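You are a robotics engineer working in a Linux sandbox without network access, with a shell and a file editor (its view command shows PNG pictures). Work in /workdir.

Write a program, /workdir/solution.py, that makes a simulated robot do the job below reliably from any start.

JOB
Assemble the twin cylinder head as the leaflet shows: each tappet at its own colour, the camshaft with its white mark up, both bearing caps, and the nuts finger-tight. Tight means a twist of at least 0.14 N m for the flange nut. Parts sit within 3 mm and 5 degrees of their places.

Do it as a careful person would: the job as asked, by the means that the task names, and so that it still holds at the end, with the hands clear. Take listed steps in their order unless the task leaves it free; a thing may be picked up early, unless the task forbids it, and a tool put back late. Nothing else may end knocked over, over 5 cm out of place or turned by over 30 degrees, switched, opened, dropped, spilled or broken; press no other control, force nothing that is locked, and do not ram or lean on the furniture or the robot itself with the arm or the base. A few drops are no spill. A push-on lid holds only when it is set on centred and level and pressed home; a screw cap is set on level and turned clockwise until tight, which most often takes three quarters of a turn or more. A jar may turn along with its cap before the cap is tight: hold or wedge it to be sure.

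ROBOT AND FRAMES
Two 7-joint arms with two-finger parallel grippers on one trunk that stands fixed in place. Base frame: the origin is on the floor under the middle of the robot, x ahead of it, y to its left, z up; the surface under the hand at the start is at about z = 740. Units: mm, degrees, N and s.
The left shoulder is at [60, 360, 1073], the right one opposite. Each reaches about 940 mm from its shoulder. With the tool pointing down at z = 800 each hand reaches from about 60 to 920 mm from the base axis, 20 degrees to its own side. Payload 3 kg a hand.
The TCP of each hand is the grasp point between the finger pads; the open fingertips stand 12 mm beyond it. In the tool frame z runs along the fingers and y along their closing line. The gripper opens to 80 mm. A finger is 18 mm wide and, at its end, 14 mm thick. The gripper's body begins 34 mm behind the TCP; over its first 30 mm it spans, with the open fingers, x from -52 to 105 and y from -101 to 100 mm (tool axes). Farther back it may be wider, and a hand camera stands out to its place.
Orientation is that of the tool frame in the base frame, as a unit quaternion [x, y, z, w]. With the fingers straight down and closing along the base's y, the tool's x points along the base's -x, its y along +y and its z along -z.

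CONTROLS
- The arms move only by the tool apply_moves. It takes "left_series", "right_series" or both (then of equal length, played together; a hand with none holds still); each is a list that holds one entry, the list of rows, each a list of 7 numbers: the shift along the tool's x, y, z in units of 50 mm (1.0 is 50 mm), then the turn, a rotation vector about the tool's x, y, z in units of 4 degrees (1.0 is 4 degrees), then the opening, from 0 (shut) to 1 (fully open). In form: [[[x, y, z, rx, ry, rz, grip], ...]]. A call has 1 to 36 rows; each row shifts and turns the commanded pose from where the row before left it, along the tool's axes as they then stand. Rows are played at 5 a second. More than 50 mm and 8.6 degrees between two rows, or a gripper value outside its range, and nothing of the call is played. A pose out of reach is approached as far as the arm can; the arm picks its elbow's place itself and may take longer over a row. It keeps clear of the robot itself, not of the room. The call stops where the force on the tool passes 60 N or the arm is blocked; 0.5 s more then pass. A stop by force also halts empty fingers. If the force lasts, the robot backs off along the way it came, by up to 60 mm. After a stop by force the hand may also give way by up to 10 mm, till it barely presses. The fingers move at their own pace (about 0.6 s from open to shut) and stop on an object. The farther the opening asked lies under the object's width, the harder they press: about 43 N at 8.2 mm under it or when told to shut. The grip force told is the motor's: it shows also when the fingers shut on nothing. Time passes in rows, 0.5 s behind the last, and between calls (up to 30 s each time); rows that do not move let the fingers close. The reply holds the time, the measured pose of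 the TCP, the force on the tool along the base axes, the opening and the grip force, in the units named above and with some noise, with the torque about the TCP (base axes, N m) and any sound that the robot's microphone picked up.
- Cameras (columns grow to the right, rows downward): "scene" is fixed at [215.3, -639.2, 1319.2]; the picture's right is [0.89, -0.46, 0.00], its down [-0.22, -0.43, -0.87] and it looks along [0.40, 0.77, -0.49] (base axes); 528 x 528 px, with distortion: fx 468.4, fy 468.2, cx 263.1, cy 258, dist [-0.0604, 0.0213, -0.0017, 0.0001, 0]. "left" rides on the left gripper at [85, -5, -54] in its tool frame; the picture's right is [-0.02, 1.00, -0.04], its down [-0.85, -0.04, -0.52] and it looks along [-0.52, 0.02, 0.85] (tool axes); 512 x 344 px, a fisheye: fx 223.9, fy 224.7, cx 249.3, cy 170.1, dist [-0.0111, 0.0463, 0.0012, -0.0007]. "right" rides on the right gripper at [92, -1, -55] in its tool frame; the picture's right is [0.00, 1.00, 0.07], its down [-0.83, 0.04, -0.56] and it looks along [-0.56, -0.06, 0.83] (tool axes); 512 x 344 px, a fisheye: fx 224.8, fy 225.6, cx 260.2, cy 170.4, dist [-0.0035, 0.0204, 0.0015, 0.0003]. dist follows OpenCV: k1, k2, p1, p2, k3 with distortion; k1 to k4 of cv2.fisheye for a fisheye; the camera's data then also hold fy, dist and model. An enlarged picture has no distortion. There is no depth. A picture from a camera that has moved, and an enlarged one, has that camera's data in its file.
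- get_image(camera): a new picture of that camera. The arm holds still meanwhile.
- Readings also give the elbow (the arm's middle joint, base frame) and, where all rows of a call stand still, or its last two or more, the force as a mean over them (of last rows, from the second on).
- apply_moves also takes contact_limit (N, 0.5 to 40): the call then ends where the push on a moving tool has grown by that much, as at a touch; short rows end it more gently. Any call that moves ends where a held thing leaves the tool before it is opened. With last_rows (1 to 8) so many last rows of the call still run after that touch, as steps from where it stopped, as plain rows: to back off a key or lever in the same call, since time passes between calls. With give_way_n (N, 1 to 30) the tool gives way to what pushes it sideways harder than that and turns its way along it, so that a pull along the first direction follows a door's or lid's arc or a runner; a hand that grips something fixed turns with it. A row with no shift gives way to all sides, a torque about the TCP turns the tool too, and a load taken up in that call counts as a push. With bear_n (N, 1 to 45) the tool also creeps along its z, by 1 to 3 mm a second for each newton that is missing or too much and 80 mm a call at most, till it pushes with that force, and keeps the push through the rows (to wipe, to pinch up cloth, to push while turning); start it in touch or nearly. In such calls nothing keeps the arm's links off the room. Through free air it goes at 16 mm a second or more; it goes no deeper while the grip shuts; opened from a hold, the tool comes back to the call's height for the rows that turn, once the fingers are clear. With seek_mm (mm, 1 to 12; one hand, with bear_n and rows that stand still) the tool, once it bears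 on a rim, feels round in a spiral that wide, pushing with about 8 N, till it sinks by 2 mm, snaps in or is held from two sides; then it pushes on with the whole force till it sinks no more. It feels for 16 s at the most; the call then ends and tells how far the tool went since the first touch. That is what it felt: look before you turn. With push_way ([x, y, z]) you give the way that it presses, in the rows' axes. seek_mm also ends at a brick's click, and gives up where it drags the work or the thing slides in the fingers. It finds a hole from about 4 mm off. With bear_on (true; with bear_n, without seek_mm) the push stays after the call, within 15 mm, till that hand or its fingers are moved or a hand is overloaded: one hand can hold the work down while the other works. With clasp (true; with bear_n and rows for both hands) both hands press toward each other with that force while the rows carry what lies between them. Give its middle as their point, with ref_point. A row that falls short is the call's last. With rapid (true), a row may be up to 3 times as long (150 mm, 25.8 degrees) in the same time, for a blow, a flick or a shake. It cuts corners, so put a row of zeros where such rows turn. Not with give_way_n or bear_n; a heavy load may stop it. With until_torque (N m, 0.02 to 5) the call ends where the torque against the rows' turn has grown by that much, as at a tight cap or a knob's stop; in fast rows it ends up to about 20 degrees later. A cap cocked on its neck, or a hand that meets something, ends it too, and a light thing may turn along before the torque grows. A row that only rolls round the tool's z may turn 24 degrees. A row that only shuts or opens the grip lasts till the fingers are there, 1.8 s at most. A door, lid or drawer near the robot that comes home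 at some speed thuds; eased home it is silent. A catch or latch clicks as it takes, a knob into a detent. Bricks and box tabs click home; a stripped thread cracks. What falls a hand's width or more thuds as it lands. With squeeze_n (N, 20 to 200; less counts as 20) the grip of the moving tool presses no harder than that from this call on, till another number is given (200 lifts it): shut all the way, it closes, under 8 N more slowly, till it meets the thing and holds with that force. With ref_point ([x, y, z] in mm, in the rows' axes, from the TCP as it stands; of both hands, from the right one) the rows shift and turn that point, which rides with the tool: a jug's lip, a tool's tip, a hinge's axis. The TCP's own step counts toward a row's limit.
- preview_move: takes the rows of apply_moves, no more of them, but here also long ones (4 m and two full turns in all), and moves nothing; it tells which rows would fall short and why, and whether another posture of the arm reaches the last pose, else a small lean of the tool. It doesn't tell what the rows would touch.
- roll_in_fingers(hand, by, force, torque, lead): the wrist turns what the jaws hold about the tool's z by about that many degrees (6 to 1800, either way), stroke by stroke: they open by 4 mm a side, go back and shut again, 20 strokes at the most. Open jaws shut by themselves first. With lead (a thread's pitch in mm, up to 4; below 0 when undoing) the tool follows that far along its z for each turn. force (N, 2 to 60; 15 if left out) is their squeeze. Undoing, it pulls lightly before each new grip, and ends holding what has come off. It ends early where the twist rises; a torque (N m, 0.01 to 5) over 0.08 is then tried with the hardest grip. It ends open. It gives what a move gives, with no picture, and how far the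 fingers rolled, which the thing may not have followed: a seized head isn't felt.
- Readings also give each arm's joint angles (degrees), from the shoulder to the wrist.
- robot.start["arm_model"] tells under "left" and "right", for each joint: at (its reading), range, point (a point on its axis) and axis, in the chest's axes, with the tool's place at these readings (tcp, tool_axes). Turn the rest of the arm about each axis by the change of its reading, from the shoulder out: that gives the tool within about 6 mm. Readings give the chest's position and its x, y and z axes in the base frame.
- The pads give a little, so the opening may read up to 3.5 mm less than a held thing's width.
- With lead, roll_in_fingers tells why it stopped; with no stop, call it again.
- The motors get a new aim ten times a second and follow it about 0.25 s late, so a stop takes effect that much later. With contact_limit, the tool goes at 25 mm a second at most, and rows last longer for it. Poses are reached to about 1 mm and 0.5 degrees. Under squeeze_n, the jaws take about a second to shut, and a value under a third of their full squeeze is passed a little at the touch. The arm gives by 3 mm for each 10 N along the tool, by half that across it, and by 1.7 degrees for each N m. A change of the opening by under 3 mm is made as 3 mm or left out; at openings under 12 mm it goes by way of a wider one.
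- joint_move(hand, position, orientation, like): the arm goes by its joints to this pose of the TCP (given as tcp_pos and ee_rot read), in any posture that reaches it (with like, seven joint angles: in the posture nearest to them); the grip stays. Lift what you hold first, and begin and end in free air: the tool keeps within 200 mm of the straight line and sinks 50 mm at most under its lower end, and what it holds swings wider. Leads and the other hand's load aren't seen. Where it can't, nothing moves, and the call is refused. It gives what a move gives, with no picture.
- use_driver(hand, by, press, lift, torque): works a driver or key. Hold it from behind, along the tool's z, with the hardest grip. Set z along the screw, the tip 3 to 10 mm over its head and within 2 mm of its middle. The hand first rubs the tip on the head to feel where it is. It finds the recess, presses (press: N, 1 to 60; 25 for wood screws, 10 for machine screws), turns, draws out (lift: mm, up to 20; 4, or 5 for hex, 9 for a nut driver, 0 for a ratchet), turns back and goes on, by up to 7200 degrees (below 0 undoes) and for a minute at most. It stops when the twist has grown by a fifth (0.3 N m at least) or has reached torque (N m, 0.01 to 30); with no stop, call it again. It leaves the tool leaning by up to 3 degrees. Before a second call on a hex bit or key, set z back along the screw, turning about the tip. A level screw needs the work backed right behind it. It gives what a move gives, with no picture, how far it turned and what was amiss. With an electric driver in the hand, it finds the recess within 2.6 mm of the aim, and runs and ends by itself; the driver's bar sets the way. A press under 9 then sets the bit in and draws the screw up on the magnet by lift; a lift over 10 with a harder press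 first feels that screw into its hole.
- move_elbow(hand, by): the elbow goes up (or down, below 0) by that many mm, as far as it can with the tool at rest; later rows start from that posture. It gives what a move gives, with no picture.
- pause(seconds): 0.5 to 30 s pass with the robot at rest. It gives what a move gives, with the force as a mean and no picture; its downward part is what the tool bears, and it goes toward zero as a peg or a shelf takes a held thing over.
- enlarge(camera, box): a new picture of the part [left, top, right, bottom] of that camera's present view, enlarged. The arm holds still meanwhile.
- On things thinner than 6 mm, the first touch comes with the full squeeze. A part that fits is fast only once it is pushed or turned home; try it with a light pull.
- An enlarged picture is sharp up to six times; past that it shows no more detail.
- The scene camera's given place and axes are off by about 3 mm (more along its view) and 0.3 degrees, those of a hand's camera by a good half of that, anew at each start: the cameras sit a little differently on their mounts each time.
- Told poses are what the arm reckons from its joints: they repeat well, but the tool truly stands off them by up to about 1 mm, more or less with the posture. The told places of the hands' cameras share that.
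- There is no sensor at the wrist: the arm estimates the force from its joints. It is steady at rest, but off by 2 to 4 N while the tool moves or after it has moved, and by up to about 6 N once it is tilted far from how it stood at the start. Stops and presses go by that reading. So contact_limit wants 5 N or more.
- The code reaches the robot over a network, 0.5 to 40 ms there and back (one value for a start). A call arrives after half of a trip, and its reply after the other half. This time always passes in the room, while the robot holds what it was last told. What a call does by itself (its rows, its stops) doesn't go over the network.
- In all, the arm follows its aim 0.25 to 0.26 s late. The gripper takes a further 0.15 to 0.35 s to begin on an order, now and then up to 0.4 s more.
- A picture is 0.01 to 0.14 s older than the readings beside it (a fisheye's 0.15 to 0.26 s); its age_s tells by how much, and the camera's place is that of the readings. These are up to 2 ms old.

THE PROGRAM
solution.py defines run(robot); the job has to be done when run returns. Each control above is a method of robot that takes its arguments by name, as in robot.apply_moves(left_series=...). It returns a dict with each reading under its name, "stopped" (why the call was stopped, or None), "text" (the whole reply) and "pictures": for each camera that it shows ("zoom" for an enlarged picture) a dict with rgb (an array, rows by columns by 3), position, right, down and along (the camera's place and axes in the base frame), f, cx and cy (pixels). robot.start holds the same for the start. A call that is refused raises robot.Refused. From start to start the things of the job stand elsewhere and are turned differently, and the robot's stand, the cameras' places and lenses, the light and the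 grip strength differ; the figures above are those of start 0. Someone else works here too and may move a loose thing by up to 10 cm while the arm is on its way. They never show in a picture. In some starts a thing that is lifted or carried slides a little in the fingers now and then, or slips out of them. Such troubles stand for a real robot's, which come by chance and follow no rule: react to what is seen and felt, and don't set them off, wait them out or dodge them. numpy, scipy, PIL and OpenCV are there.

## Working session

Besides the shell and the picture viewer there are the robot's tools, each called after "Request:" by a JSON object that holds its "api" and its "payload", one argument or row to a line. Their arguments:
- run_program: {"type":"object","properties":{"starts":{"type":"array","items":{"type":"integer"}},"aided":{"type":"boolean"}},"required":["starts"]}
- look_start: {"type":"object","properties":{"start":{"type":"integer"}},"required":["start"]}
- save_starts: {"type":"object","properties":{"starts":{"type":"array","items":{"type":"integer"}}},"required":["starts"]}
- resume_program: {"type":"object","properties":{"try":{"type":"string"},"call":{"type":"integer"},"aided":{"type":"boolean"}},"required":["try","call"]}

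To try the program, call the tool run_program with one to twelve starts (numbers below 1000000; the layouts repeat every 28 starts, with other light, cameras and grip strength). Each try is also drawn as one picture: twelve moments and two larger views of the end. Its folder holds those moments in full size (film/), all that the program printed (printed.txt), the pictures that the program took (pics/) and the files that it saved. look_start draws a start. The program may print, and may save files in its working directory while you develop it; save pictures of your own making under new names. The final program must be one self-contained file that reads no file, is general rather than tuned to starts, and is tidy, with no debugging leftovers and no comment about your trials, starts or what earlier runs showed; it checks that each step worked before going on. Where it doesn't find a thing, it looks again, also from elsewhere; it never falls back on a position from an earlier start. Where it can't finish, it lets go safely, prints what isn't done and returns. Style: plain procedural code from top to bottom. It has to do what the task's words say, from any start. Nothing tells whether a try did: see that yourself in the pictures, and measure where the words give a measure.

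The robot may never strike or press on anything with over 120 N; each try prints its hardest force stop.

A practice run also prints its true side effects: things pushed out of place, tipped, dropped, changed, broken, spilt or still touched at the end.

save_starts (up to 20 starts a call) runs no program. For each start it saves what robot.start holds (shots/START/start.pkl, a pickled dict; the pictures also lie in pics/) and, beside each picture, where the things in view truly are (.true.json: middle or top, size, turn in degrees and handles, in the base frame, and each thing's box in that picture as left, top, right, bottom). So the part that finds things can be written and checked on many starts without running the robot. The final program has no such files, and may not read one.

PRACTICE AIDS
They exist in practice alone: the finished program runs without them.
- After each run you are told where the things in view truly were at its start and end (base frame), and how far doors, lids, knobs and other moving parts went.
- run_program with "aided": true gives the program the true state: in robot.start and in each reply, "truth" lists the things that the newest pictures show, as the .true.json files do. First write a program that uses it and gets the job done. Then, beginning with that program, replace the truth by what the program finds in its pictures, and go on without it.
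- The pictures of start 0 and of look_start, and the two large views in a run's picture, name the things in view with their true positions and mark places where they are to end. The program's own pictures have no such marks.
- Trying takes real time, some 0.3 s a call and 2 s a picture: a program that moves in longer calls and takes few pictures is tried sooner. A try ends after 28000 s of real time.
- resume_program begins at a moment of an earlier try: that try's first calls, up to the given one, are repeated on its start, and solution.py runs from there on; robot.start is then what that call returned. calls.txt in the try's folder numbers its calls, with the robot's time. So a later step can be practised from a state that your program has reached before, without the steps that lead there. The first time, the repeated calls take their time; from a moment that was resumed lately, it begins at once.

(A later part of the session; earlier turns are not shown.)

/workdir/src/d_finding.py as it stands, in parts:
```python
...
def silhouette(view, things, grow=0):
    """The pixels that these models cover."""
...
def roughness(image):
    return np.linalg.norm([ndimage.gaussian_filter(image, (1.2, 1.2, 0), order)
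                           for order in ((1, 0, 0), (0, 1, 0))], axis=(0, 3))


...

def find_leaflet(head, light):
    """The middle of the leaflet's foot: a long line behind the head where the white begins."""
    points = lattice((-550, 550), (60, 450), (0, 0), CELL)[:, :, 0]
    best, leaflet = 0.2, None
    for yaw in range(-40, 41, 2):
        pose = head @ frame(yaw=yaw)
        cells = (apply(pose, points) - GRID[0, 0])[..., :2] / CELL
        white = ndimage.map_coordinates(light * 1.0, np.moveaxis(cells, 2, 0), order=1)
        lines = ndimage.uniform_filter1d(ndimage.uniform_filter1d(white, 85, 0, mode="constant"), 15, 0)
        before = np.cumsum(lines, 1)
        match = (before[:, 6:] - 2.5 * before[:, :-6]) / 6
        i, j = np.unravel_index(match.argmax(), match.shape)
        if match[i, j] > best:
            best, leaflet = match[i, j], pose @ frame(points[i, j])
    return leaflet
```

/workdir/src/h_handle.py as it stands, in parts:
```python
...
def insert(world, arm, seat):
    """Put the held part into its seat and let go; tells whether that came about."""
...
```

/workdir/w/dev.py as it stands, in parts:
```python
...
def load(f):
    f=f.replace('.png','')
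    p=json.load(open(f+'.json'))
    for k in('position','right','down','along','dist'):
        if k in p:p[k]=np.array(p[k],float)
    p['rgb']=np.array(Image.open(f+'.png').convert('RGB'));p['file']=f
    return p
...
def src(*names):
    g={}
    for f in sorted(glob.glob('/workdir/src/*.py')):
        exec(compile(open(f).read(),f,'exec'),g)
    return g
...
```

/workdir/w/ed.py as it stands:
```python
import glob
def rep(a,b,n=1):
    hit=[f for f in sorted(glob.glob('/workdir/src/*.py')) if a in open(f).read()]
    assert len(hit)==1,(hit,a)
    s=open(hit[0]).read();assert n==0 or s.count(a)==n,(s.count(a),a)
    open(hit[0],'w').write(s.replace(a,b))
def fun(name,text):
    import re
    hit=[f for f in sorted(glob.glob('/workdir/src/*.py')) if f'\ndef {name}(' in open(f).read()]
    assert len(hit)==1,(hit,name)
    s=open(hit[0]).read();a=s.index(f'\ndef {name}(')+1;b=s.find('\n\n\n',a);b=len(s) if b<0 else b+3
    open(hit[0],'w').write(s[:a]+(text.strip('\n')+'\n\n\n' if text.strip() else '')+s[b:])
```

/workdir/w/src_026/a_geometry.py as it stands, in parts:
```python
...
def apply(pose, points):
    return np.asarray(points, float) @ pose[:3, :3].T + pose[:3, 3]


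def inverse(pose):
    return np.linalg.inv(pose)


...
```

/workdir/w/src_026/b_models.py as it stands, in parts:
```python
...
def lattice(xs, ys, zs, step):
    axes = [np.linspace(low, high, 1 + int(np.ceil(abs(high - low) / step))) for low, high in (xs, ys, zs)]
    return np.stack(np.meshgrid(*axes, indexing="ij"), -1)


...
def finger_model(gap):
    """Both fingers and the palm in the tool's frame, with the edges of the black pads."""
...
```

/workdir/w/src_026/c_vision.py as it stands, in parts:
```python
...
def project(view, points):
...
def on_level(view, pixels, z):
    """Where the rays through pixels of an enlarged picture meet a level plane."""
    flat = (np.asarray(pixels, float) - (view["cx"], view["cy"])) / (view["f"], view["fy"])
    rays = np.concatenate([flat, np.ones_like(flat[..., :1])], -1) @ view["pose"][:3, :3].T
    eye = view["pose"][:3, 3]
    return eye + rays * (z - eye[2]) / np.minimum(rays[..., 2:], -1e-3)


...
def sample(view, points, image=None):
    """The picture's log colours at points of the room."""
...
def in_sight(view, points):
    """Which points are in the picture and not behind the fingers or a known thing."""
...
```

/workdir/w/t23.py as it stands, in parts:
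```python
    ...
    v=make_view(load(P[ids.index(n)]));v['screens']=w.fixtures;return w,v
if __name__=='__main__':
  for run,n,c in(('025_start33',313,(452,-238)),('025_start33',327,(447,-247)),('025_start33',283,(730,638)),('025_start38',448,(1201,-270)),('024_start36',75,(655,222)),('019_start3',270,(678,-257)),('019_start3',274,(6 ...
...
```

Request:
{"api": "run_program", "payload": {
  "starts": [84,85,86,87,88,89,90,91,92,93,94,95],
  "aided": true
}}

```text
start 84: the program ran to its end; ended at 976 s after 565 calls; force stops 0; side effects: none; picture: runs/027_start84/film.png
truly, at the start (base frame, mm): red tappet middle [542.0, 429.0, 754.0], turned 46.0 degrees; yellow tappet middle [489.0, 509.0, 754.0], turned -53.0 degrees; green tappet middle [624.0, 403.0, 754.0], turned 122.0 degrees; blue tappet middle [566.0, 330.0, 754.0], turned -146.0 degrees; camshaft middle [493.0, 134.0, 775.0], turned -95.0 degrees; bearing cap middle [656.0, -123.0, 750.0], turned -148.0 degrees; bearing cap middle [662.0, -261.0, 750.0], turned 98.0 degrees; flange nut middle [445.0, -126.0, 748.0], turned -157.0 degrees; flange nut middle [449.0, -187.0, 748.0], turned 12.0 degrees; flange nut middle [512.0, -41.0, 748.0], turned 15.0 degrees; flange nut middle [547.0, -198.0, 748.0], turned 101.0 degrees
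truly, at the end (base frame, mm): red tappet middle [542.0, 429.0, 754.0], turned 46.0 degrees; yellow tappet middle [489.0, 509.0, 754.0], turned -53.0 degrees; green tappet middle [624.0, 403.0, 754.0], turned 122.0 degrees; blue tappet middle [566.0, 330.0, 754.0], turned -146.0 degrees; camshaft middle [672.0, 120.0, 864.0], turned -95.0 degrees; bearing cap middle [672.0, -105.0, 751.0], turned -141.0 degrees; bearing cap middle [693.0, -325.0, 751.0], turned 138.0 degrees; flange nut middle [619.0, 32.0, 830.0], turned 17.0 degrees; flange nut middle [630.0, 104.0, 829.0], turned 11.0 degrees; flange nut middle [643.0, -63.0, 748.0], turned -145.0 degrees; flange nut middle [578.0, -22.0, 756.0], turned 16.0 degrees
Stopped: collected
Not fitted: red tappet, yellow tappet, green tappet, blue tappet, cap, cap, nut, nut, nut, nut
TRUE tap4 434.7/0 cam1 2.4/0 cap2 352.8/90 nut4 159.3/180
real 2231 cpu 386

start 85: the program ran to its end; ended at 549 s after 341 calls; force stops 0; side effects: none; picture: runs/027_start85/film.png
truly, at the start (base frame, mm): red tappet middle [436.0, 366.0, 745.0], turned 84.0 degrees; yellow tappet middle [673.0, 397.0, 745.0], turned -89.0 degrees; green tappet middle [400.0, 323.0, 745.0], turned -118.0 degrees; blue tappet middle [545.0, 350.0, 745.0], turned 39.0 degrees; camshaft middle [512.0, 112.0, 765.0], turned -79.0 degrees; bearing cap middle [792.0, -85.0, 741.0], turned 174.0 degrees; bearing cap middle [783.0, -209.0, 741.0], turned 175.0 degrees; flange nut middle [612.0, -113.0, 739.0], turned 25.0 degrees; flange nut middle [640.0, -161.0, 739.0], turned -3.0 degrees; flange nut middle [625.0, -81.0, 739.0], turned 162.0 degrees; flange nut middle [687.0, -242.0, 739.0], turned -168.0 degrees
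truly, at the end (base frame, mm): red tappet middle [692.0, 528.0, 747.0], turned -119.0 degrees; yellow tappet middle [692.0, 201.0, 839.0], turned -105.0 degrees; green tappet middle [651.0, 169.0, 829.0], turned 13.0 degrees; blue tappet middle [590.0, 299.0, 745.0], turned 25.0 degrees; camshaft middle [512.0, 112.0, 765.0], turned -79.0 degrees; bearing cap middle [792.0, -85.0, 741.0], turned 174.0 degrees; bearing cap middle [783.0, -209.0, 741.0], turned 175.0 degrees; flange nut middle [612.0, -113.0, 739.0], turned 25.0 degrees; flange nut middle [640.0, -161.0, 739.0], turned -3.0 degrees; flange nut middle [625.0, -81.0, 739.0], turned 162.0 degrees; flange nut middle [687.0, -242.0, 739.0], turned -168.0 degrees
Stopped: collected
Not fitted: red tappet, yellow tappet, green tappet, blue tappet, camshaft, cap, cap, nut, nut, nut, nut
TRUE tap4 346.3/143 cam1 198.5/0 cap2 284.4/0 nut4 307.4/0
real 1339 cpu 214

start 86: the program ran to its end; ended at 946 s after 576 calls; force stops 0; side effects: none; picture: runs/027_start86/film.png
truly, at the start (base frame, mm): red tappet middle [608.0, 292.0, 751.0], turned 65.0 degrees; yellow tappet middle [556.0, 342.0, 751.0], turned -142.0 degrees; green tappet middle [447.0, 369.0, 751.0], turned -105.0 degrees; blue tappet middle [532.0, 195.0, 751.0], turned 31.0 degrees; camshaft middle [407.0, 31.0, 758.0], turned 92.0 degrees; bearing cap middle [625.0, -283.0, 747.0], turned -50.0 degrees; bearing cap middle [559.0, -389.0, 747.0], turned -94.0 degrees; flange nut middle [378.0, -185.0, 746.0], turned 95.0 degrees; flange nut middle [392.0, -376.0, 746.0], turned -54.0 degrees; flange nut middle [601.0, -225.0, 746.0], turned -11.0 degrees; flange nut middle [369.0, -248.0, 746.0], turned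 164.0 degrees
truly, at the end (base frame, mm): red tappet middle [608.0, 292.0, 751.0], turned 65.0 degrees; yellow tappet middle [556.0, 342.0, 751.0], turned -142.0 degrees; green tappet middle [447.0, 369.0, 751.0], turned -105.0 degrees; blue tappet middle [532.0, 195.0, 751.0], turned 31.0 degrees; camshaft middle [613.0, -25.0, 851.0], turned -96.0 degrees; bearing cap middle [674.0, -222.0, 747.0], turned -48.0 degrees; flange nut middle [550.0, -255.0, 746.0], turned -40.0 degrees; flange nut middle [563.0, -160.0, 753.0], turned -52.0 degrees; flange nut middle [581.0, 24.0, 819.0], turned 159.0 degrees
Stopped: collected
Not fitted: red tappet, yellow tappet, green tappet, blue tappet, cap, cap, nut, nut, nut, nut
TRUE tap4 460.1/0 cam1 2.9/1 cap2 163.4/180 nut4 184.3/101
real 2172 cpu 362

start 87: the program ran to its end; ended at 930 s after 541 calls; force stops 0; side effects: none; picture: runs/027_start87/film.png
truly, at the start (base frame, mm): red tappet middle [533.0, 418.0, 759.0], turned 35.0 degrees; yellow tappet middle [618.0, 475.0, 759.0], turned 137.0 degrees; green tappet middle [633.0, 417.0, 759.0], turned 78.0 degrees; blue tappet middle [593.0, 548.0, 759.0], turned 109.0 degrees; camshaft middle [550.0, 167.0, 777.0], turned -89.0 degrees; bearing cap middle [697.0, -41.0, 755.0], turned -74.0 degrees; bearing cap middle [571.0, -39.0, 755.0], turned -158.0 degrees; flange nut middle [705.0, -123.0, 753.0], turned -14.0 degrees; flange nut middle [622.0, -178.0, 753.0], turned 26.0 degrees; flange nut middle [619.0, -48.0, 753.0], turned 49.0 degrees; flange nut middle [745.0, -159.0, 753.0], turned 112.0 degrees
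truly, at the end (base frame, mm): red tappet middle [533.0, 418.0, 759.0], turned 35.0 degrees; yellow tappet middle [618.0, 475.0, 759.0], turned 137.0 degrees; green tappet middle [633.0, 417.0, 759.0], turned 78.0 degrees; blue tappet middle [593.0, 548.0, 759.0], turned 109.0 degrees; camshaft middle [730.0, 169.0, 856.0], turned -89.0 degrees; bearing cap middle [694.0, -40.0, 755.0], turned -70.0 degrees; bearing cap middle [614.0, 96.0, 756.0], turned -131.0 degrees; flange nut middle [746.0, 25.0, 761.0], turned -122.0 degrees; flange nut middle [693.0, 20.0, 761.0], turned 36.0 degrees; flange nut middle [662.0, 37.0, 761.0], turned 122.0 degrees; flange nut middle [751.0, -75.0, 753.0], turned 126.0 degrees
Stopped: collected
Not fitted: red tappet, yellow tappet, green tappet, blue tappet, cap, cap, nut, nut, nut, nut
TRUE tap4 473.8/0 cam1 1.7/0 cap2 160.5/90 nut4 190.3/96
real 2199 cpu 379

start 88: the program ran to its end; ended at 716 s after 452 calls; force stops 0; side effects: ch green was dropped, not set down; picture: runs/027_start88/film.png
truly, at the start (base frame, mm): red tappet middle [446.0, 315.0, 748.0], turned -48.0 degrees; yellow tappet middle [399.0, 47.0, 748.0], turned 114.0 degrees; green tappet middle [511.0, 170.0, 748.0], turned -72.0 degrees; blue tappet middle [440.0, 173.0, 748.0], turned 15.0 degrees; camshaft middle [338.0, -19.0, 769.0], turned -95.0 degrees; bearing cap middle [648.0, -156.0, 744.0], turned -168.0 degrees; bearing cap middle [578.0, -307.0, 744.0], turned 167.0 degrees; flange nut middle [412.0, -253.0, 742.0], turned 57.0 degrees; flange nut middle [430.0, -299.0, 742.0], turned 140.0 degrees; flange nut middle [331.0, -304.0, 742.0], turned 34.0 degrees; flange nut middle [482.0, -328.0, 742.0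], turned 178.0 degrees
truly, at the end (base frame, mm): red tappet middle [519.0, -32.0, 839.0], turned 68.0 degrees; yellow tappet middle [479.0, -14.0, 830.0], turned -5.0 degrees; green tappet middle [533.0, 172.0, 748.0], turned -74.0 degrees; blue tappet middle [511.0, -84.0, 844.0], turned 53.0 degrees; camshaft middle [338.0, -19.0, 769.0], turned -95.0 degrees; bearing cap middle [648.0, -156.0, 744.0], turned -168.0 degrees; bearing cap middle [578.0, -307.0, 744.0], turned 167.0 degrees; flange nut middle [412.0, -253.0, 742.0], turned 57.0 degrees; flange nut middle [430.0, -299.0, 742.0], turned 140.0 degrees; flange nut middle [331.0, -304.0, 742.0], turned 34.0 degrees; flange nut middle [482.0, -328.0, 742.0], turned 178.0 degrees
Stopped: collected
Not fitted: red tappet, yellow tappet, green tappet, blue tappet, camshaft, cap, cap, nut, nut, nut, nut
TRUE tap4 255.5/90 cam1 199.5/0 cap2 213.7/0 nut4 259.7/0
real 1921 cpu 321

start 89: the program ran to its end; ended at 1131 s after 692 calls; force stops 0; side effects: ch cap0 was dropped, not set down; picture: runs/027_start89/film.png
truly, at the start (base frame, mm): red tappet middle [500.0, 197.0, 745.0], turned -166.0 degrees; yellow tappet middle [624.0, 120.0, 745.0], turned -79.0 degrees; green tappet middle [570.0, 198.0, 745.0], turned 159.0 degrees; blue tappet middle [379.0, 214.0, 745.0], turned 101.0 degrees; camshaft middle [399.0, -58.0, 767.0], turned -97.0 degrees; bearing cap middle [574.0, -330.0, 741.0], turned 150.0 degrees; bearing cap middle [495.0, -452.0, 741.0], turned -35.0 degrees; flange nut middle [433.0, -193.0, 739.0], turned 155.0 degrees; flange nut middle [309.0, -325.0, 739.0], turned 114.0 degrees; flange nut middle [330.0, -246.0, 739.0], turned -23.0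 degrees; flange nut middle [379.0, -264.0, 739.0], turned 177.0 degrees; leaflet middle [848.0, -157.0, 874.0], turned -83.0 degrees
truly, at the end (base frame, mm): red tappet middle [500.0, 197.0, 745.0], turned -166.0 degrees; yellow tappet middle [624.0, 120.0, 745.0], turned -79.0 degrees; green tappet middle [570.0, 198.0, 745.0], turned 159.0 degrees; blue tappet middle [379.0, 214.0, 745.0], turned 101.0 degrees; camshaft middle [578.0, -80.0, 857.0], turned -97.0 degrees; bearing cap middle [710.0, -187.0, 741.0], turned 46.0 degrees; bearing cap middle [470.0, -286.0, 742.0], turned 25.0 degrees; flange nut middle [515.0, -73.0, 836.0], turned -158.0 degrees; flange nut middle [467.0, -133.0, 740.0], turned 48.0 degrees; flange nut middle [520.0, -438.0, 740.0], turned 9.0 degrees; flange nut middle [469.0, -114.0, 739.0], turned -58.0 degrees
Stopped: collected
Not fitted: red tappet, yellow tappet, green tappet, blue tappet, cap, cap, nut, nut, nut, nut
TRUE tap4 424.4/0 cam1 1.9/0 cap2 192.8/180 nut4 286.3/96
real 2519 cpu 501 measure_held@249 pick@251 look_again@258 pick@258

start 90: the program ran to its end; ended at 1004 s after 637 calls; force stops 0; side effects: none; picture: runs/027_start90/film.png
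truly, at the start (base frame, mm): red tappet middle [780.0, -272.0, 752.0], turned 90.0 degrees; yellow tappet middle [569.0, -9.0, 752.0], turned 68.0 degrees; green tappet middle [791.0, -195.0, 752.0], turned 70.0 degrees; blue tappet middle [644.0, -62.0, 752.0], turned -143.0 degrees; camshaft middle [469.0, -277.0, 772.0], turned -121.0 degrees; bearing cap middle [398.0, -475.0, 748.0], turned -78.0 degrees; bearing cap middle [469.0, -644.0, 748.0], turned -102.0 degrees; flange nut middle [297.0, -478.0, 746.0], turned -70.0 degrees; flange nut middle [291.0, -588.0, 746.0], turned -98.0 degrees; flange nut middle [544.0, -589.0, 746.0], turned 43.0 degrees; flange nut middle [469.0, -605.0, 746.0], turned -55.0 degrees
truly, at the end (base frame, mm): red tappet middle [780.0, -272.0, 752.0], turned 90.0 degrees; yellow tappet middle [569.0, -9.0, 752.0], turned 68.0 degrees; green tappet middle [791.0, -195.0, 752.0], turned 70.0 degrees; blue tappet middle [644.0, -62.0, 752.0], turned -143.0 degrees; camshaft middle [624.0, -370.0, 857.0], turned -121.0 degrees; bearing cap middle [130.0, 107.0, 55.0], turned 40.0 degrees; bearing cap middle [550.0, -508.0, 756.0], turned -117.0 degrees; flange nut middle [318.0, -447.0, 746.0], turned -108.0 degrees; flange nut middle [461.0, -486.0, 747.0], turned -151.0 degrees; flange nut middle [679.0, -346.0, 824.0], turned -61.0 degrees
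Stopped: collected
Not fitted: red tappet, yellow tappet, green tappet, blue tappet, cap, cap, nut, nut, nut, nut
TRUE tap4 384.1/0 cam1 1.8/1 cap2 1052.8/180 nut4 262.3/101
real 2577 cpu 410

start 91: the program ran to its end; ended at 893 s after 526 calls; force stops 0; side effects: ch nut1 was dropped, not set down; picture: runs/027_start91/film.png
truly, at the start (base frame, mm): red tappet middle [747.0, 303.0, 744.0], turned -12.0 degrees; yellow tappet middle [664.0, 363.0, 744.0], turned -150.0 degrees; green tappet middle [587.0, 248.0, 744.0], turned 165.0 degrees; blue tappet middle [520.0, 221.0, 744.0], turned -64.0 degrees; camshaft middle [544.0, 23.0, 766.0], turned -95.0 degrees; bearing cap middle [782.0, -264.0, 740.0], turned 121.0 degrees; bearing cap middle [528.0, -358.0, 740.0], turned 116.0 degrees; flange nut middle [498.0, -235.0, 738.0], turned 77.0 degrees; flange nut middle [609.0, -405.0, 738.0], turned 87.0 degrees; flange nut middle [671.0, -278.0, 738.0], turned 99.0 degrees; flange nut middle [622.0, -340.0, 738.0], turned 107.0 degrees
truly, at the end (base frame, mm): red tappet middle [747.0, 303.0, 744.0], turned -12.0 degrees; yellow tappet middle [664.0, 363.0, 744.0], turned -150.0 degrees; green tappet middle [587.0, 248.0, 744.0], turned 165.0 degrees; blue tappet middle [520.0, 221.0, 744.0], turned -64.0 degrees; camshaft middle [723.0, 6.0, 858.0], turned -95.0 degrees; bearing cap middle [818.0, -577.0, 740.0], turned 59.0 degrees; bearing cap middle [880.0, -663.0, 740.0], turned -22.0 degrees; flange nut middle [503.0, -230.0, 738.0], turned 58.0 degrees; flange nut middle [734.0, -159.0, 747.0], turned 86.0 degrees; flange nut middle [746.0, -78.0, 822.0], turned 47.0 degrees; flange nut middle [693.0, -499.0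, 738.0], turned 147.0 degrees
Stopped: collected
Not fitted: red tappet, yellow tappet, green tappet, blue tappet, cap, cap, nut, nut, nut, nut
TRUE tap4 365.9/0 cam1 0.2/0 cap2 590.5/180 nut4 415.1/0
real 2047 cpu 332

start 92: the program ran to its end; ended at 777 s after 493 calls; force stops 0; side effects: none; picture: runs/027_start92/film.png
truly, at the start (base frame, mm): red tappet middle [474.0, 258.0, 754.0], turned 104.0 degrees; yellow tappet middle [588.0, 324.0, 754.0], turned -106.0 degrees; green tappet middle [499.0, 339.0, 754.0], turned 94.0 degrees; blue tappet middle [344.0, 280.0, 754.0], turned 0.0 degrees; camshaft middle [406.0, 125.0, 773.0], turned -87.0 degrees; bearing cap middle [587.0, -67.0, 750.0], turned -21.0 degrees; bearing cap middle [588.0, -208.0, 750.0], turned -109.0 degrees; flange nut middle [364.0, -3.0, 748.0], turned 176.0 degrees; flange nut middle [566.0, -317.0, 748.0], turned 138.0 degrees; flange nut middle [466.0, -26.0, 748.0], turned -102.0 degrees; flange nut middle [420.0, -94.0, 748.0], turned -108.0 degrees
truly, at the end (base frame, mm): red tappet middle [525.0, 227.0, 843.0], turned 61.0 degrees; yellow tappet middle [625.0, 101.0, 832.0], turned 104.0 degrees; green tappet middle [581.0, 179.0, 841.0], turned -31.0 degrees; blue tappet middle [551.0, 128.0, 832.0], turned 15.0 degrees; camshaft middle [406.0, 125.0, 773.0], turned -87.0 degrees; bearing cap middle [587.0, -67.0, 750.0], turned -21.0 degrees; bearing cap middle [588.0, -208.0, 750.0], turned -109.0 degrees; flange nut middle [364.0, -3.0, 748.0], turned 176.0 degrees; flange nut middle [566.0, -317.0, 748.0], turned 138.0 degrees; flange nut middle [466.0, -26.0, 748.0], turned -102.0 degrees; flange nut middle [420.0, -94.0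, 748.0], turned -108.0 degrees
Stopped: collected
Not fitted: red tappet, yellow tappet, green tappet, blue tappet, camshaft, cap, cap, nut, nut, nut, nut
TRUE tap4 80.5/90 cam1 199.5/0 cap2 261.4/0 nut4 367.2/0
real 2093 cpu 366

start 93: the program ran to its end; ended at 929 s after 553 calls; force stops 0; side effects: ch nut1 was dropped, not set down; picture: runs/027_start93/film.png
truly, at the start (base frame, mm): red tappet middle [655.0, 565.0, 746.0], turned 36.0 degrees; yellow tappet middle [557.0, 436.0, 746.0], turned 13.0 degrees; green tappet middle [423.0, 512.0, 746.0], turned -14.0 degrees; blue tappet middle [410.0, 453.0, 746.0], turned 158.0 degrees; camshaft middle [503.0, 236.0, 765.0], turned -77.0 degrees; bearing cap middle [609.0, 81.0, 742.0], turned 15.0 degrees; bearing cap middle [712.0, -12.0, 742.0], turned 84.0 degrees; flange nut middle [482.0, 60.0, 740.0], turned -150.0 degrees; flange nut middle [512.0, -3.0, 740.0], turned -131.0 degrees; flange nut middle [580.0, -19.0, 740.0], turned -35.0 degrees; flange nut middle [525.0, -144.0, 740.0], turned -124.0 degrees
truly, at the end (base frame, mm): red tappet middle [655.0, 565.0, 746.0], turned 36.0 degrees; yellow tappet middle [557.0, 436.0, 746.0], turned 13.0 degrees; green tappet middle [423.0, 512.0, 746.0], turned -14.0 degrees; blue tappet middle [410.0, 453.0, 746.0], turned 158.0 degrees; camshaft middle [679.0, 274.0, 848.0], turned -77.0 degrees; bearing cap middle [517.0, 192.0, 751.0], turned -170.0 degrees; bearing cap middle [690.0, 131.0, 750.0], turned 98.0 degrees; flange nut middle [567.0, 138.0, 741.0], turned 111.0 degrees; flange nut middle [706.0, 138.0, 765.0], turned -33.0 degrees; flange nut middle [637.0, 124.0, 748.0], turned -123.0 degrees
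Stopped: collected
Not fitted: red tappet, yellow tappet, green tappet, blue tappet, cap, cap, nut, nut, nut, nut
TRUE tap4 384.0/0 cam1 2.0/0 cap2 212.5/90 nut4 171.4/96
real 2145 cpu 350 look_again@133 pick@133

start 94: the program ran to its end; ended at 698 s after 426 calls; force stops 0; side effects: none; picture: runs/027_start94/film.png
truly, at the start (base frame, mm): red tappet middle [554.0, 349.0, 744.0], turned 35.0 degrees; yellow tappet middle [449.0, 336.0, 744.0], turned 22.0 degrees; green tappet middle [649.0, 387.0, 744.0], turned -120.0 degrees; blue tappet middle [485.0, 431.0, 744.0], turned -36.0 degrees; camshaft middle [550.0, 158.0, 764.0], turned -76.0 degrees; bearing cap middle [668.0, -9.0, 741.0], turned -172.0 degrees; bearing cap middle [815.0, -201.0, 741.0], turned 5.0 degrees; flange nut middle [721.0, -155.0, 739.0], turned -148.0 degrees; flange nut middle [547.0, -78.0, 739.0], turned 61.0 degrees; flange nut middle [522.0, 13.0, 739.0], turned -77.0 degrees; flange nut middle [677.0, -116.0, 739.0], turned -107.0 degrees
truly, at the end (base frame, mm): red tappet middle [635.0, 305.0, 752.0], turned -3.0 degrees; yellow tappet middle [684.0, 214.0, 820.0], turned 26.0 degrees; green tappet middle [729.0, 185.0, 835.0], turned -120.0 degrees; blue tappet middle [751.0, 235.0, 820.0], turned 48.0 degrees; camshaft middle [550.0, 158.0, 764.0], turned -76.0 degrees; bearing cap middle [668.0, -9.0, 741.0], turned -172.0 degrees; bearing cap middle [815.0, -201.0, 741.0], turned 5.0 degrees; flange nut middle [721.0, -155.0, 739.0], turned -148.0 degrees; flange nut middle [547.0, -78.0, 739.0], turned 61.0 degrees; flange nut middle [522.0, 13.0, 739.0], turned -77.0 degrees; flange nut middle [677.0, -116.0, 739.0],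 turned -107.0 degrees
Stopped: collected
Not fitted: red tappet, yellow tappet, green tappet, blue tappet, camshaft, cap, cap, nut, nut, nut, nut
TRUE tap4 119.3/0 cam1 196.6/0 cap2 326.2/0 nut4 278.9/0
real 2125 cpu 389

start 95: the program ran to its end; ended at 1108 s after 669 calls; force stops 0; side effects: none; picture: runs/027_start95/film.png
truly, at the start (base frame, mm): red tappet middle [524.0, 570.0, 747.0], turned -78.0 degrees; yellow tappet middle [467.0, 392.0, 747.0], turned 48.0 degrees; green tappet middle [391.0, 526.0, 747.0], turned -149.0 degrees; blue tappet middle [299.0, 614.0, 747.0], turned 173.0 degrees; camshaft middle [424.0, 245.0, 766.0], turned -77.0 degrees; bearing cap middle [684.0, 93.0, 743.0], turned 41.0 degrees; bearing cap middle [747.0, 3.0, 743.0], turned -27.0 degrees; flange nut middle [491.0, 31.0, 742.0], turned -33.0 degrees; flange nut middle [442.0, -23.0, 742.0], turned 64.0 degrees; flange nut middle [494.0, 162.0, 742.0], turned -95.0 degrees; flange nut middle [613.0, -13.0, 742.0], turned 63.0 degrees
truly, at the end (base frame, mm): red tappet middle [524.0, 570.0, 747.0], turned -78.0 degrees; yellow tappet middle [467.0, 392.0, 747.0], turned 48.0 degrees; green tappet middle [391.0, 526.0, 747.0], turned -149.0 degrees; blue tappet middle [299.0, 614.0, 747.0], turned 173.0 degrees; camshaft middle [599.0, 284.0, 845.0], turned -77.0 degrees; bearing cap middle [496.0, -107.0, 743.0], turned -167.0 degrees; bearing cap middle [715.0, 194.0, 743.0], turned -169.0 degrees; flange nut middle [618.0, 143.0, 749.0], turned 59.0 degrees; flange nut middle [612.0, 116.0, 742.0], turned 11.0 degrees
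Stopped: collected
Not fitted: red tappet, yellow tappet, green tappet, blue tappet, cap, cap, nut, nut, nut, nut
TRUE tap4 510.5/0 cam1 2.7/1 cap2 336.0/180 nut4 141.3/96
real 2614 cpu 580
```

```bash
cd /workdir && ls runs/027_*/lost.pkl | wc -l && cat w/set.py | head -40 && cat > w/t27.py <<'E'
from set import *
G=src();globals().update(G)
np.set_printoptions(precision=1,suppress=True,linewidth=200)
def revive(v,screens=()):
    v=dict(v);rgb=np.asarray(v['rgb'],np.float32);v['log']=np.log(rgb+0.25*float(np.median(rgb))+6)
    v['fingers']=[(finger_model(80),v['tool'])];v['screens']=v['fingers']+list(screens);return v
def lost(s): return pickle.load(open(f'runs/027_start{s}/lost.pkl','rb'))
def cases(L):
    C={}
    for V in L['views']:
        for t,v in V['close']:
            key=next((k for k in C if np.linalg.norm(np.array(k)-t['centre'])<8),tuple(t['centre']))
            C.setdefault(key,(t,[]))[1].append(revive(v,L['known']))
    return list(C.values())
if __name__=='__main__':
    from PIL import Image
    tiles=[]
    for s in range(84,96):
        L=lost(s)
        for t,vs in cases(L):
            c=np.array(t['centre']);l=apply(inverse(L['head']),c)/L['scale']
            vis=[in_sight(v,c+np.array([[0,0,5.]]))[0] for v in vs]
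            print(len(tiles),s,t['name'],l.round(),t['tilt'],np.array(vis)*1)
            v=vs[int(np.argmax(vis))];u=project(v,c)
            im=cv2.resize(cv2.getRectSubPix(np.ascontiguousarray(v['rgb']),(360,360),tuple(map(float,u))),(200,200),interpolation=cv2.INTER_AREA)
            cv2.putText(im,str(len(tiles)),(2,16),0,.6,(255,255,0),2);tiles.append(im)
    while len(tiles)%8: tiles.append(tiles[0]*0)
    Image.fromarray(np.vstack([np.hstack(tiles[i:i+8]) for i in range(0,len(tiles),8)])).save('w/m.png')
E
rm -f w/m.png; python3 w/t27.py
```

```text
12
from dev import *
import pickle
def samples(G,old=True):
    g=type('g',(),G)
    for s in (29,35,36):
        d=pickle.load(open(f'/workdir/runs/021_start{s}/data.pkl','rb'));w=pickle.load(open(f'/workdir/runs/021_start{s}/world.pkl','rb'))
        for x in d:
            if x['tag'] in('far','near'):
                rgb=x['rgb'].astype(np.float32);x['log']=np.log(rgb+.25*float(np.median(rgb))+6)
                x['screens']=[(G['finger_model'](x['gap']),x['tool'])]+w.fixtures+[(p.model,p.pose) for p in w.parts]
                yield s,x['tag'],x,x['thing'],w.scale,w.table
    HP=pickle.load(open('/workdir/w/head.pkl','rb'))
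    for s in (HP if old else ()):
        T=truth0(s)
        for v in views(G,s,''):
            if v['tag'].split()[0] in('far','hover') and 'cam' not in v['tag'] and 'head' not in v['tag']:
                t=min(T,key=lambda t:np.linalg.norm(np.array(t['centre'])-v['X']))
                if np.linalg.norm(np.array(t['centre'])-v['X'])<20: yield s,v['tag'].split()[0],v,t,HP[s][2,2],HP[s][2,3]
0 84 flange nut [ 72. -44.  84.] 96 [1 1 1 1]
1 84 flange nut [  3. -39.  83.] 0 [1 1 1 1]
2 84 flange nut [161. -13.   5.] 96 [0 0 0 0]
3 84 flange nut [127. -78.  13.] 180 [1 1 1 0]
4 85 yellow tappet [-68.  14. 105.] 0 [1 1 1 1]
5 85 green tappet [-44. -32.  95.] 143 [1 1 1 1]
6 86 bearing cap [-14.  40.  88.] 180 [1 1 1 1]
7 86 flange nut [134. -35.  16.] 0 [0 1 1 0]
8 86 flange nut [36. 30. 87.] 101 [1 1 1 1]
9 86 flange nut [-60. -38.  85.] 0 [1 1 1 1]
10 87 flange nut [141.  18.  15.] 96 [0 1 1 0]
11 87 flange nut [146. -39.  15.] 0 [0 1 1 0]
12 87 flange nut [127. -73.  15.] 93 [1 1 1 0]
13 88 red tappet [-17.   2. 100.] 37 [1 1 1 1]
14 88 yellow tappet [-32. -39.  91.] 90 [1 1 1 1]
15 88 blue tappet [ 34.  -2. 105.] 0 [1 1 1 1]
16 89 flange nut [-12. -59.  98.] 0 [1 1 1 1]
17 89 flange nut [ 49. -97.   8.] 96 [1 1 1 1]
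18 89 flange nut [ 31. -97.   7.] 0 [0 0 0 0]
19 90 bearing cap [142.   9.  16.] 0 [0 0 0 0]
20 90 flange nut [168. -78.   7.] 101 [0 0 0 0]
21 90 flange nut [11. 42. 84.] 0 [1 1 1 1]
22 90 flange nut [-63.  36.  84.] 0 [1 1 1 1]
23 91 flange nut [137.  24.  14.] 0 [0 1 1 0]
24 91 flange nut [61. 28. 83.] 0 [1 1 1 1]
25 92 red tappet [-114.  -59.  103.] 0 [1 1 1 1]
26 92 yellow tappet [20. 37. 92.] 90 [1 1 1 1]
27 92 green tappet [-62.  -4. 101.] 52 [1 1 1 1]
28 92 blue tappet [-11. -37.  92.] 90 [1 1 1 1]
29 93 bearing cap [134. -19.  17.] 0 [0 1 1 0]
30 93 flange nut [-68.  36.  86.] 93 [1 1 1 1]
31 93 flange nut [130.  -2.  32.] 0 [0 1 1 0]
32 93 flange nut [129. -74.  15.] 0 [1 1 1 0]
33 94 red tappet [-139.  -64.   22.] 0 [0 0 0 0]
34 94 yellow tappet [-37. -37.  92.] 0 [1 1 1 1]
35 94 green tappet [  3.   1. 107.] 0 [1 1 1 1]
36 94 blue tappet [-41.  35.  92.] 0 [1 1 1 1]
37 95 flange nut [-14. -42.  85.] 0 [1 1 1 1]
38 95 flange nut [140. -12.  15.] 0 [0 1 1 0]
39 95 flange nut [-71.  33.  86.] 93 [1 1 1 1]
40 95 flange nut [167. -25.   8.] 96 [1 1 1 0]
```

View /workdir/w/m.png

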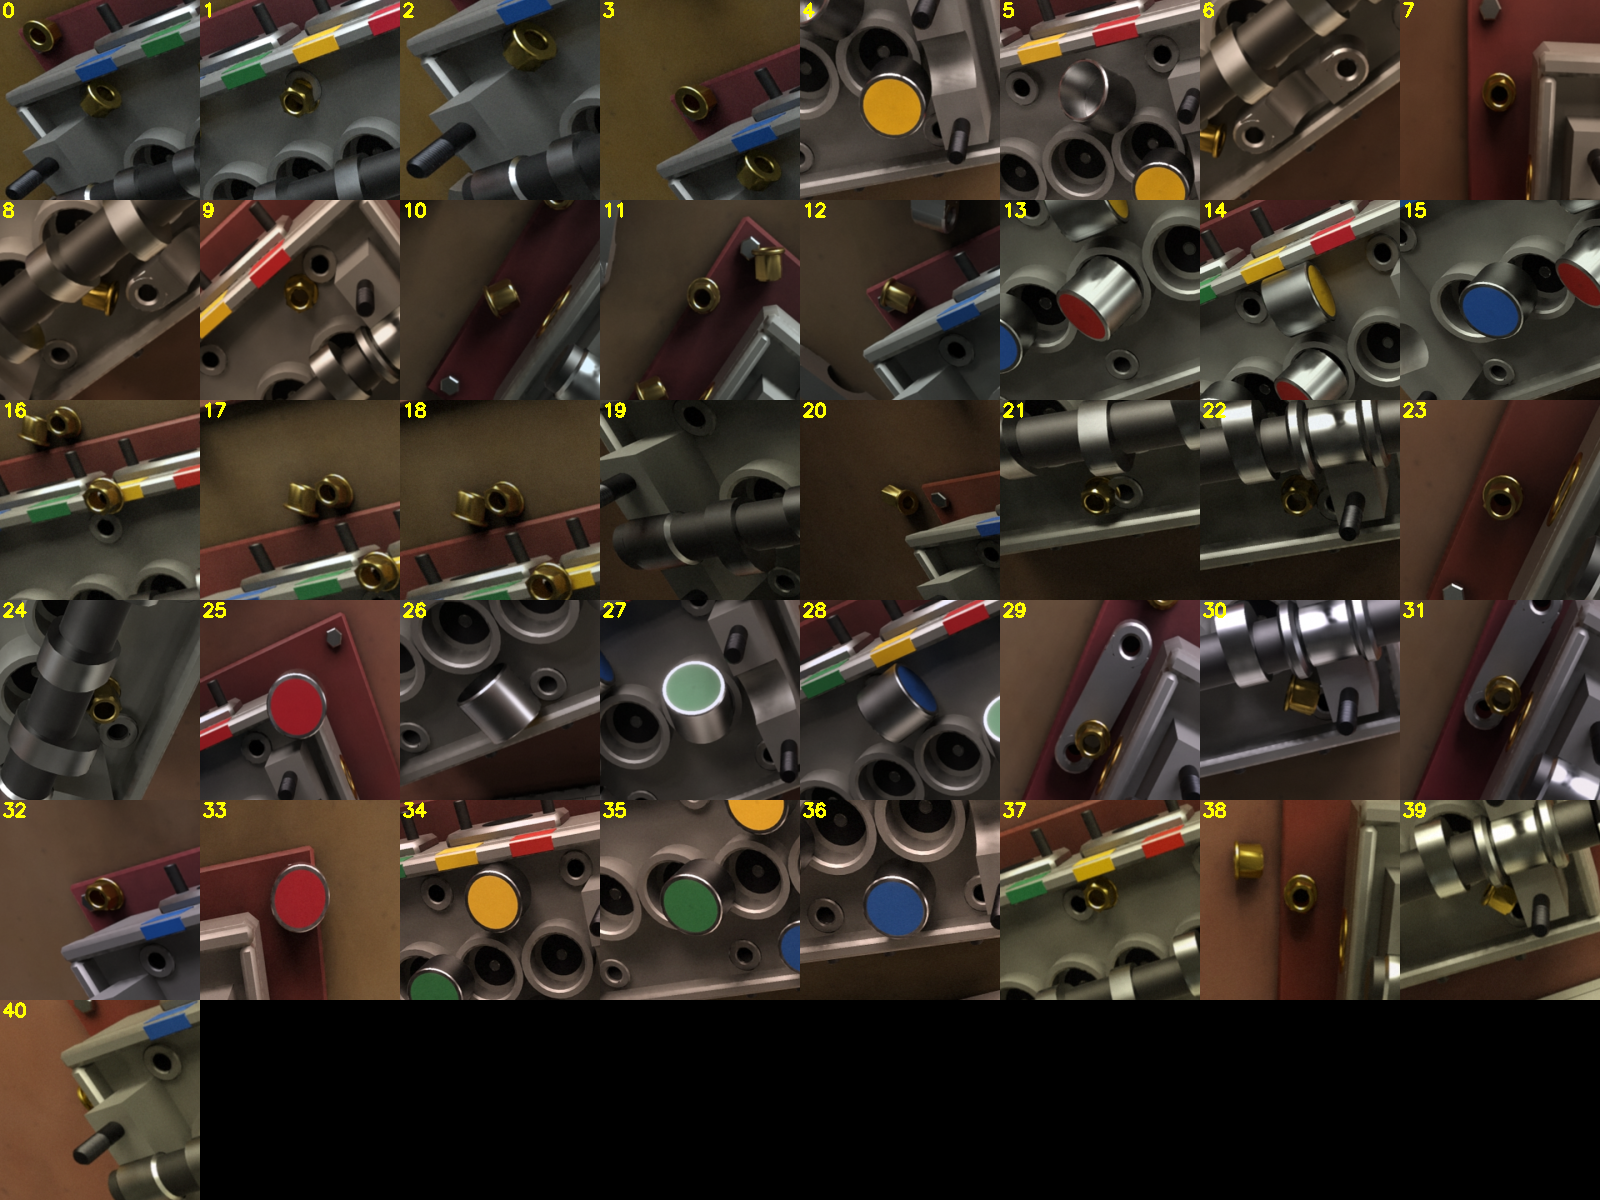

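```bash
cd /workdir && cat > w/e3.py <<'E'
import sys; sys.path.insert(0,'w')
from ed import *
rep('''def find_leaflet(head, light):''','''def new_edges(view, earlier, level):
    """How strongly each pixel shows an edge that an earlier view from the same place lacks, from 0 to 1."""
    pixels = np.stack(np.indices(view["rgb"].shape[:2])[::-1], -1)
    before = ndimage.maximum_filter(roughness(sample(earlier, on_level(view, pixels, level))), 5)
    return np.clip((roughness(view["log"]) - 1.2 * before - 0.02) / 0.06, 0, 1)


def changed_spots(head, views, changes):
    """Points on and round the head where the views agree that something is new, the likeliest first."""
    points = apply(head, lattice((-172, 172), (-104, 104), (8, 160), 4))
    votes = [sample(view, points, cv2.GaussianBlur(change, (0, 0), 7))[..., 0] for view, change in zip(views, changes)]
    near = np.max(votes, 0) > 0.1
    seen = np.array([in_sight(view, points[near]) for view in views])
    points, agreed = points[near], np.sum(np.sqrt(np.array(votes)[:, near]) * seen, 0) / (seen.sum(0) + 0.7)
    spots = []
    while agreed.max(initial=0) > 0.2:
        spots.append(points[agreed.argmax()])
        agreed[np.linalg.norm(points - spots[-1], axis=1) < 28] = 0
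    return spots


def find_leaflet(head, light):''')
E
python3 w/e3.py; cat > w/t28.py <<'E'
from t27 import *
import time
from PIL import Image
tiles=[]
for s in range(84,96):
    L=lost(s);t0=time.time()
    V=[revive(x['now'],L['known']) for x in L['views']]
    parts=L['known'][len(L['fixtures']):]
    C=[new_edges(v,revive(x['ref']),L['head'][2,3]+70)*~silhouette(v,parts,4) for v,x in zip(V,L['views'])]
    S=changed_spots(L['head'],V,C)
    T=[t for t,_ in cases(L) if min(np.linalg.norm(p[:3,3]-t['centre']) for m,p in parts)>8]
    out=[]
    for p in S:
        t=min(T,key=lambda t:np.linalg.norm(p-t['centre']));d=p-t['centre']
        out.append('%s%d/%d'%(t['name'].split()[-1][0],np.hypot(*d[:2]),d[2]) if np.linalg.norm(d)<36 else '-')
    print(s,len(T),*out,'%.1fs'%(time.time()-t0))
    if s in(86,92,95):
        for v,c in zip(V,C):
            im=v['rgb'].astype(float);im[...,1]=np.maximum(im[...,1],255*c);tiles.append(cv2.resize(im.astype(np.uint8),(400,400),interpolation=cv2.INTER_AREA))
Image.fromarray(np.vstack([np.hstack(tiles[i:i+4]) for i in range(0,len(tiles),4)])).save('w/m.png')
E
rm -f w/m.png; python3 w/t28.py
```

```text
84 3 n1/-5 n1/22 n7/0 - n1/9 - - - - n1/28 - - - - - - - - - - - - - n21/0 - - - - 1.6s
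85 2 t7/-3 - t10/10 t3/24 - t17/-15 t10/-17 - t19/4 t18/10 t28/-3 - - - - - - - - - - - t24/-13 - - - - - - - - - - t28/12 - 1.6s
86 4 n19/1 c30/0 n2/-1 n2/-7 n2/20 n14/29 c19/28 c10/0 - - n10/-6 - n2/26 - c16/16 - n20/-6 - - - - - c18/24 - - - - - - - - 1.6s
87 3 n4/-6 n2/-2 n3/21 n2/-6 n2/25 - - - n11/33 - - - - - - - - - - - n24/5 - - - - - - - 1.1s
88 3 t8/-13 t12/14 t18/6 - t25/-5 t14/4 t16/17 - - t20/-13 - t18/-23 t30/6 - t23/14 - - t13/8 t23/-11 1.0s
89 2 n8/0 - n6/0 - - - - - - - - n8/23 - - n31/11 - - - - n13/-28 - - - - - - - - - 1.3s
90 2 n3/0 n5/-4 - n4/27 n3/23 - - - - - - - 1.0s
91 2 n2/-7 n5/-2 n1/20 n10/21 - - - - - - - - 1.0s
92 4 t9/-13 t8/-13 t12/10 t6/22 t11/3 t14/-24 t17/19 t25/6 t17/6 - t6/29 t25/-13 t17/1 - - - t15/-8 - t20/-13 - - - - - - - - - t24/10 t19/6 t21/-1 t18/1 - - t13/23 - - - - - t21/-8 t21/1 2.2s
93 4 n20/5 n7/-3 - n5/24 n10/-6 - - c12/-8 n3/0 - n9/21 n19/8 - n31/12 - c19/-8 - - n3/28 - - - - - - - - - - - - - - - - - - - - 1.4s
94 3 t9/-13 t10/-13 t14/2 t12/10 t16/10 - t14/15 - t17/14 t17/14 t14/30 - t28/6 t19/-13 t24/-13 t17/-12 - - - t15/15 - t26/-13 t27/-13 - - - - 1.6s
95 4 n2/4 n2/-3 n1/9 - n3/3 - - n2/24 n3/31 - - n16/28 n21/20 - - - - - - - - 1.3s
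```

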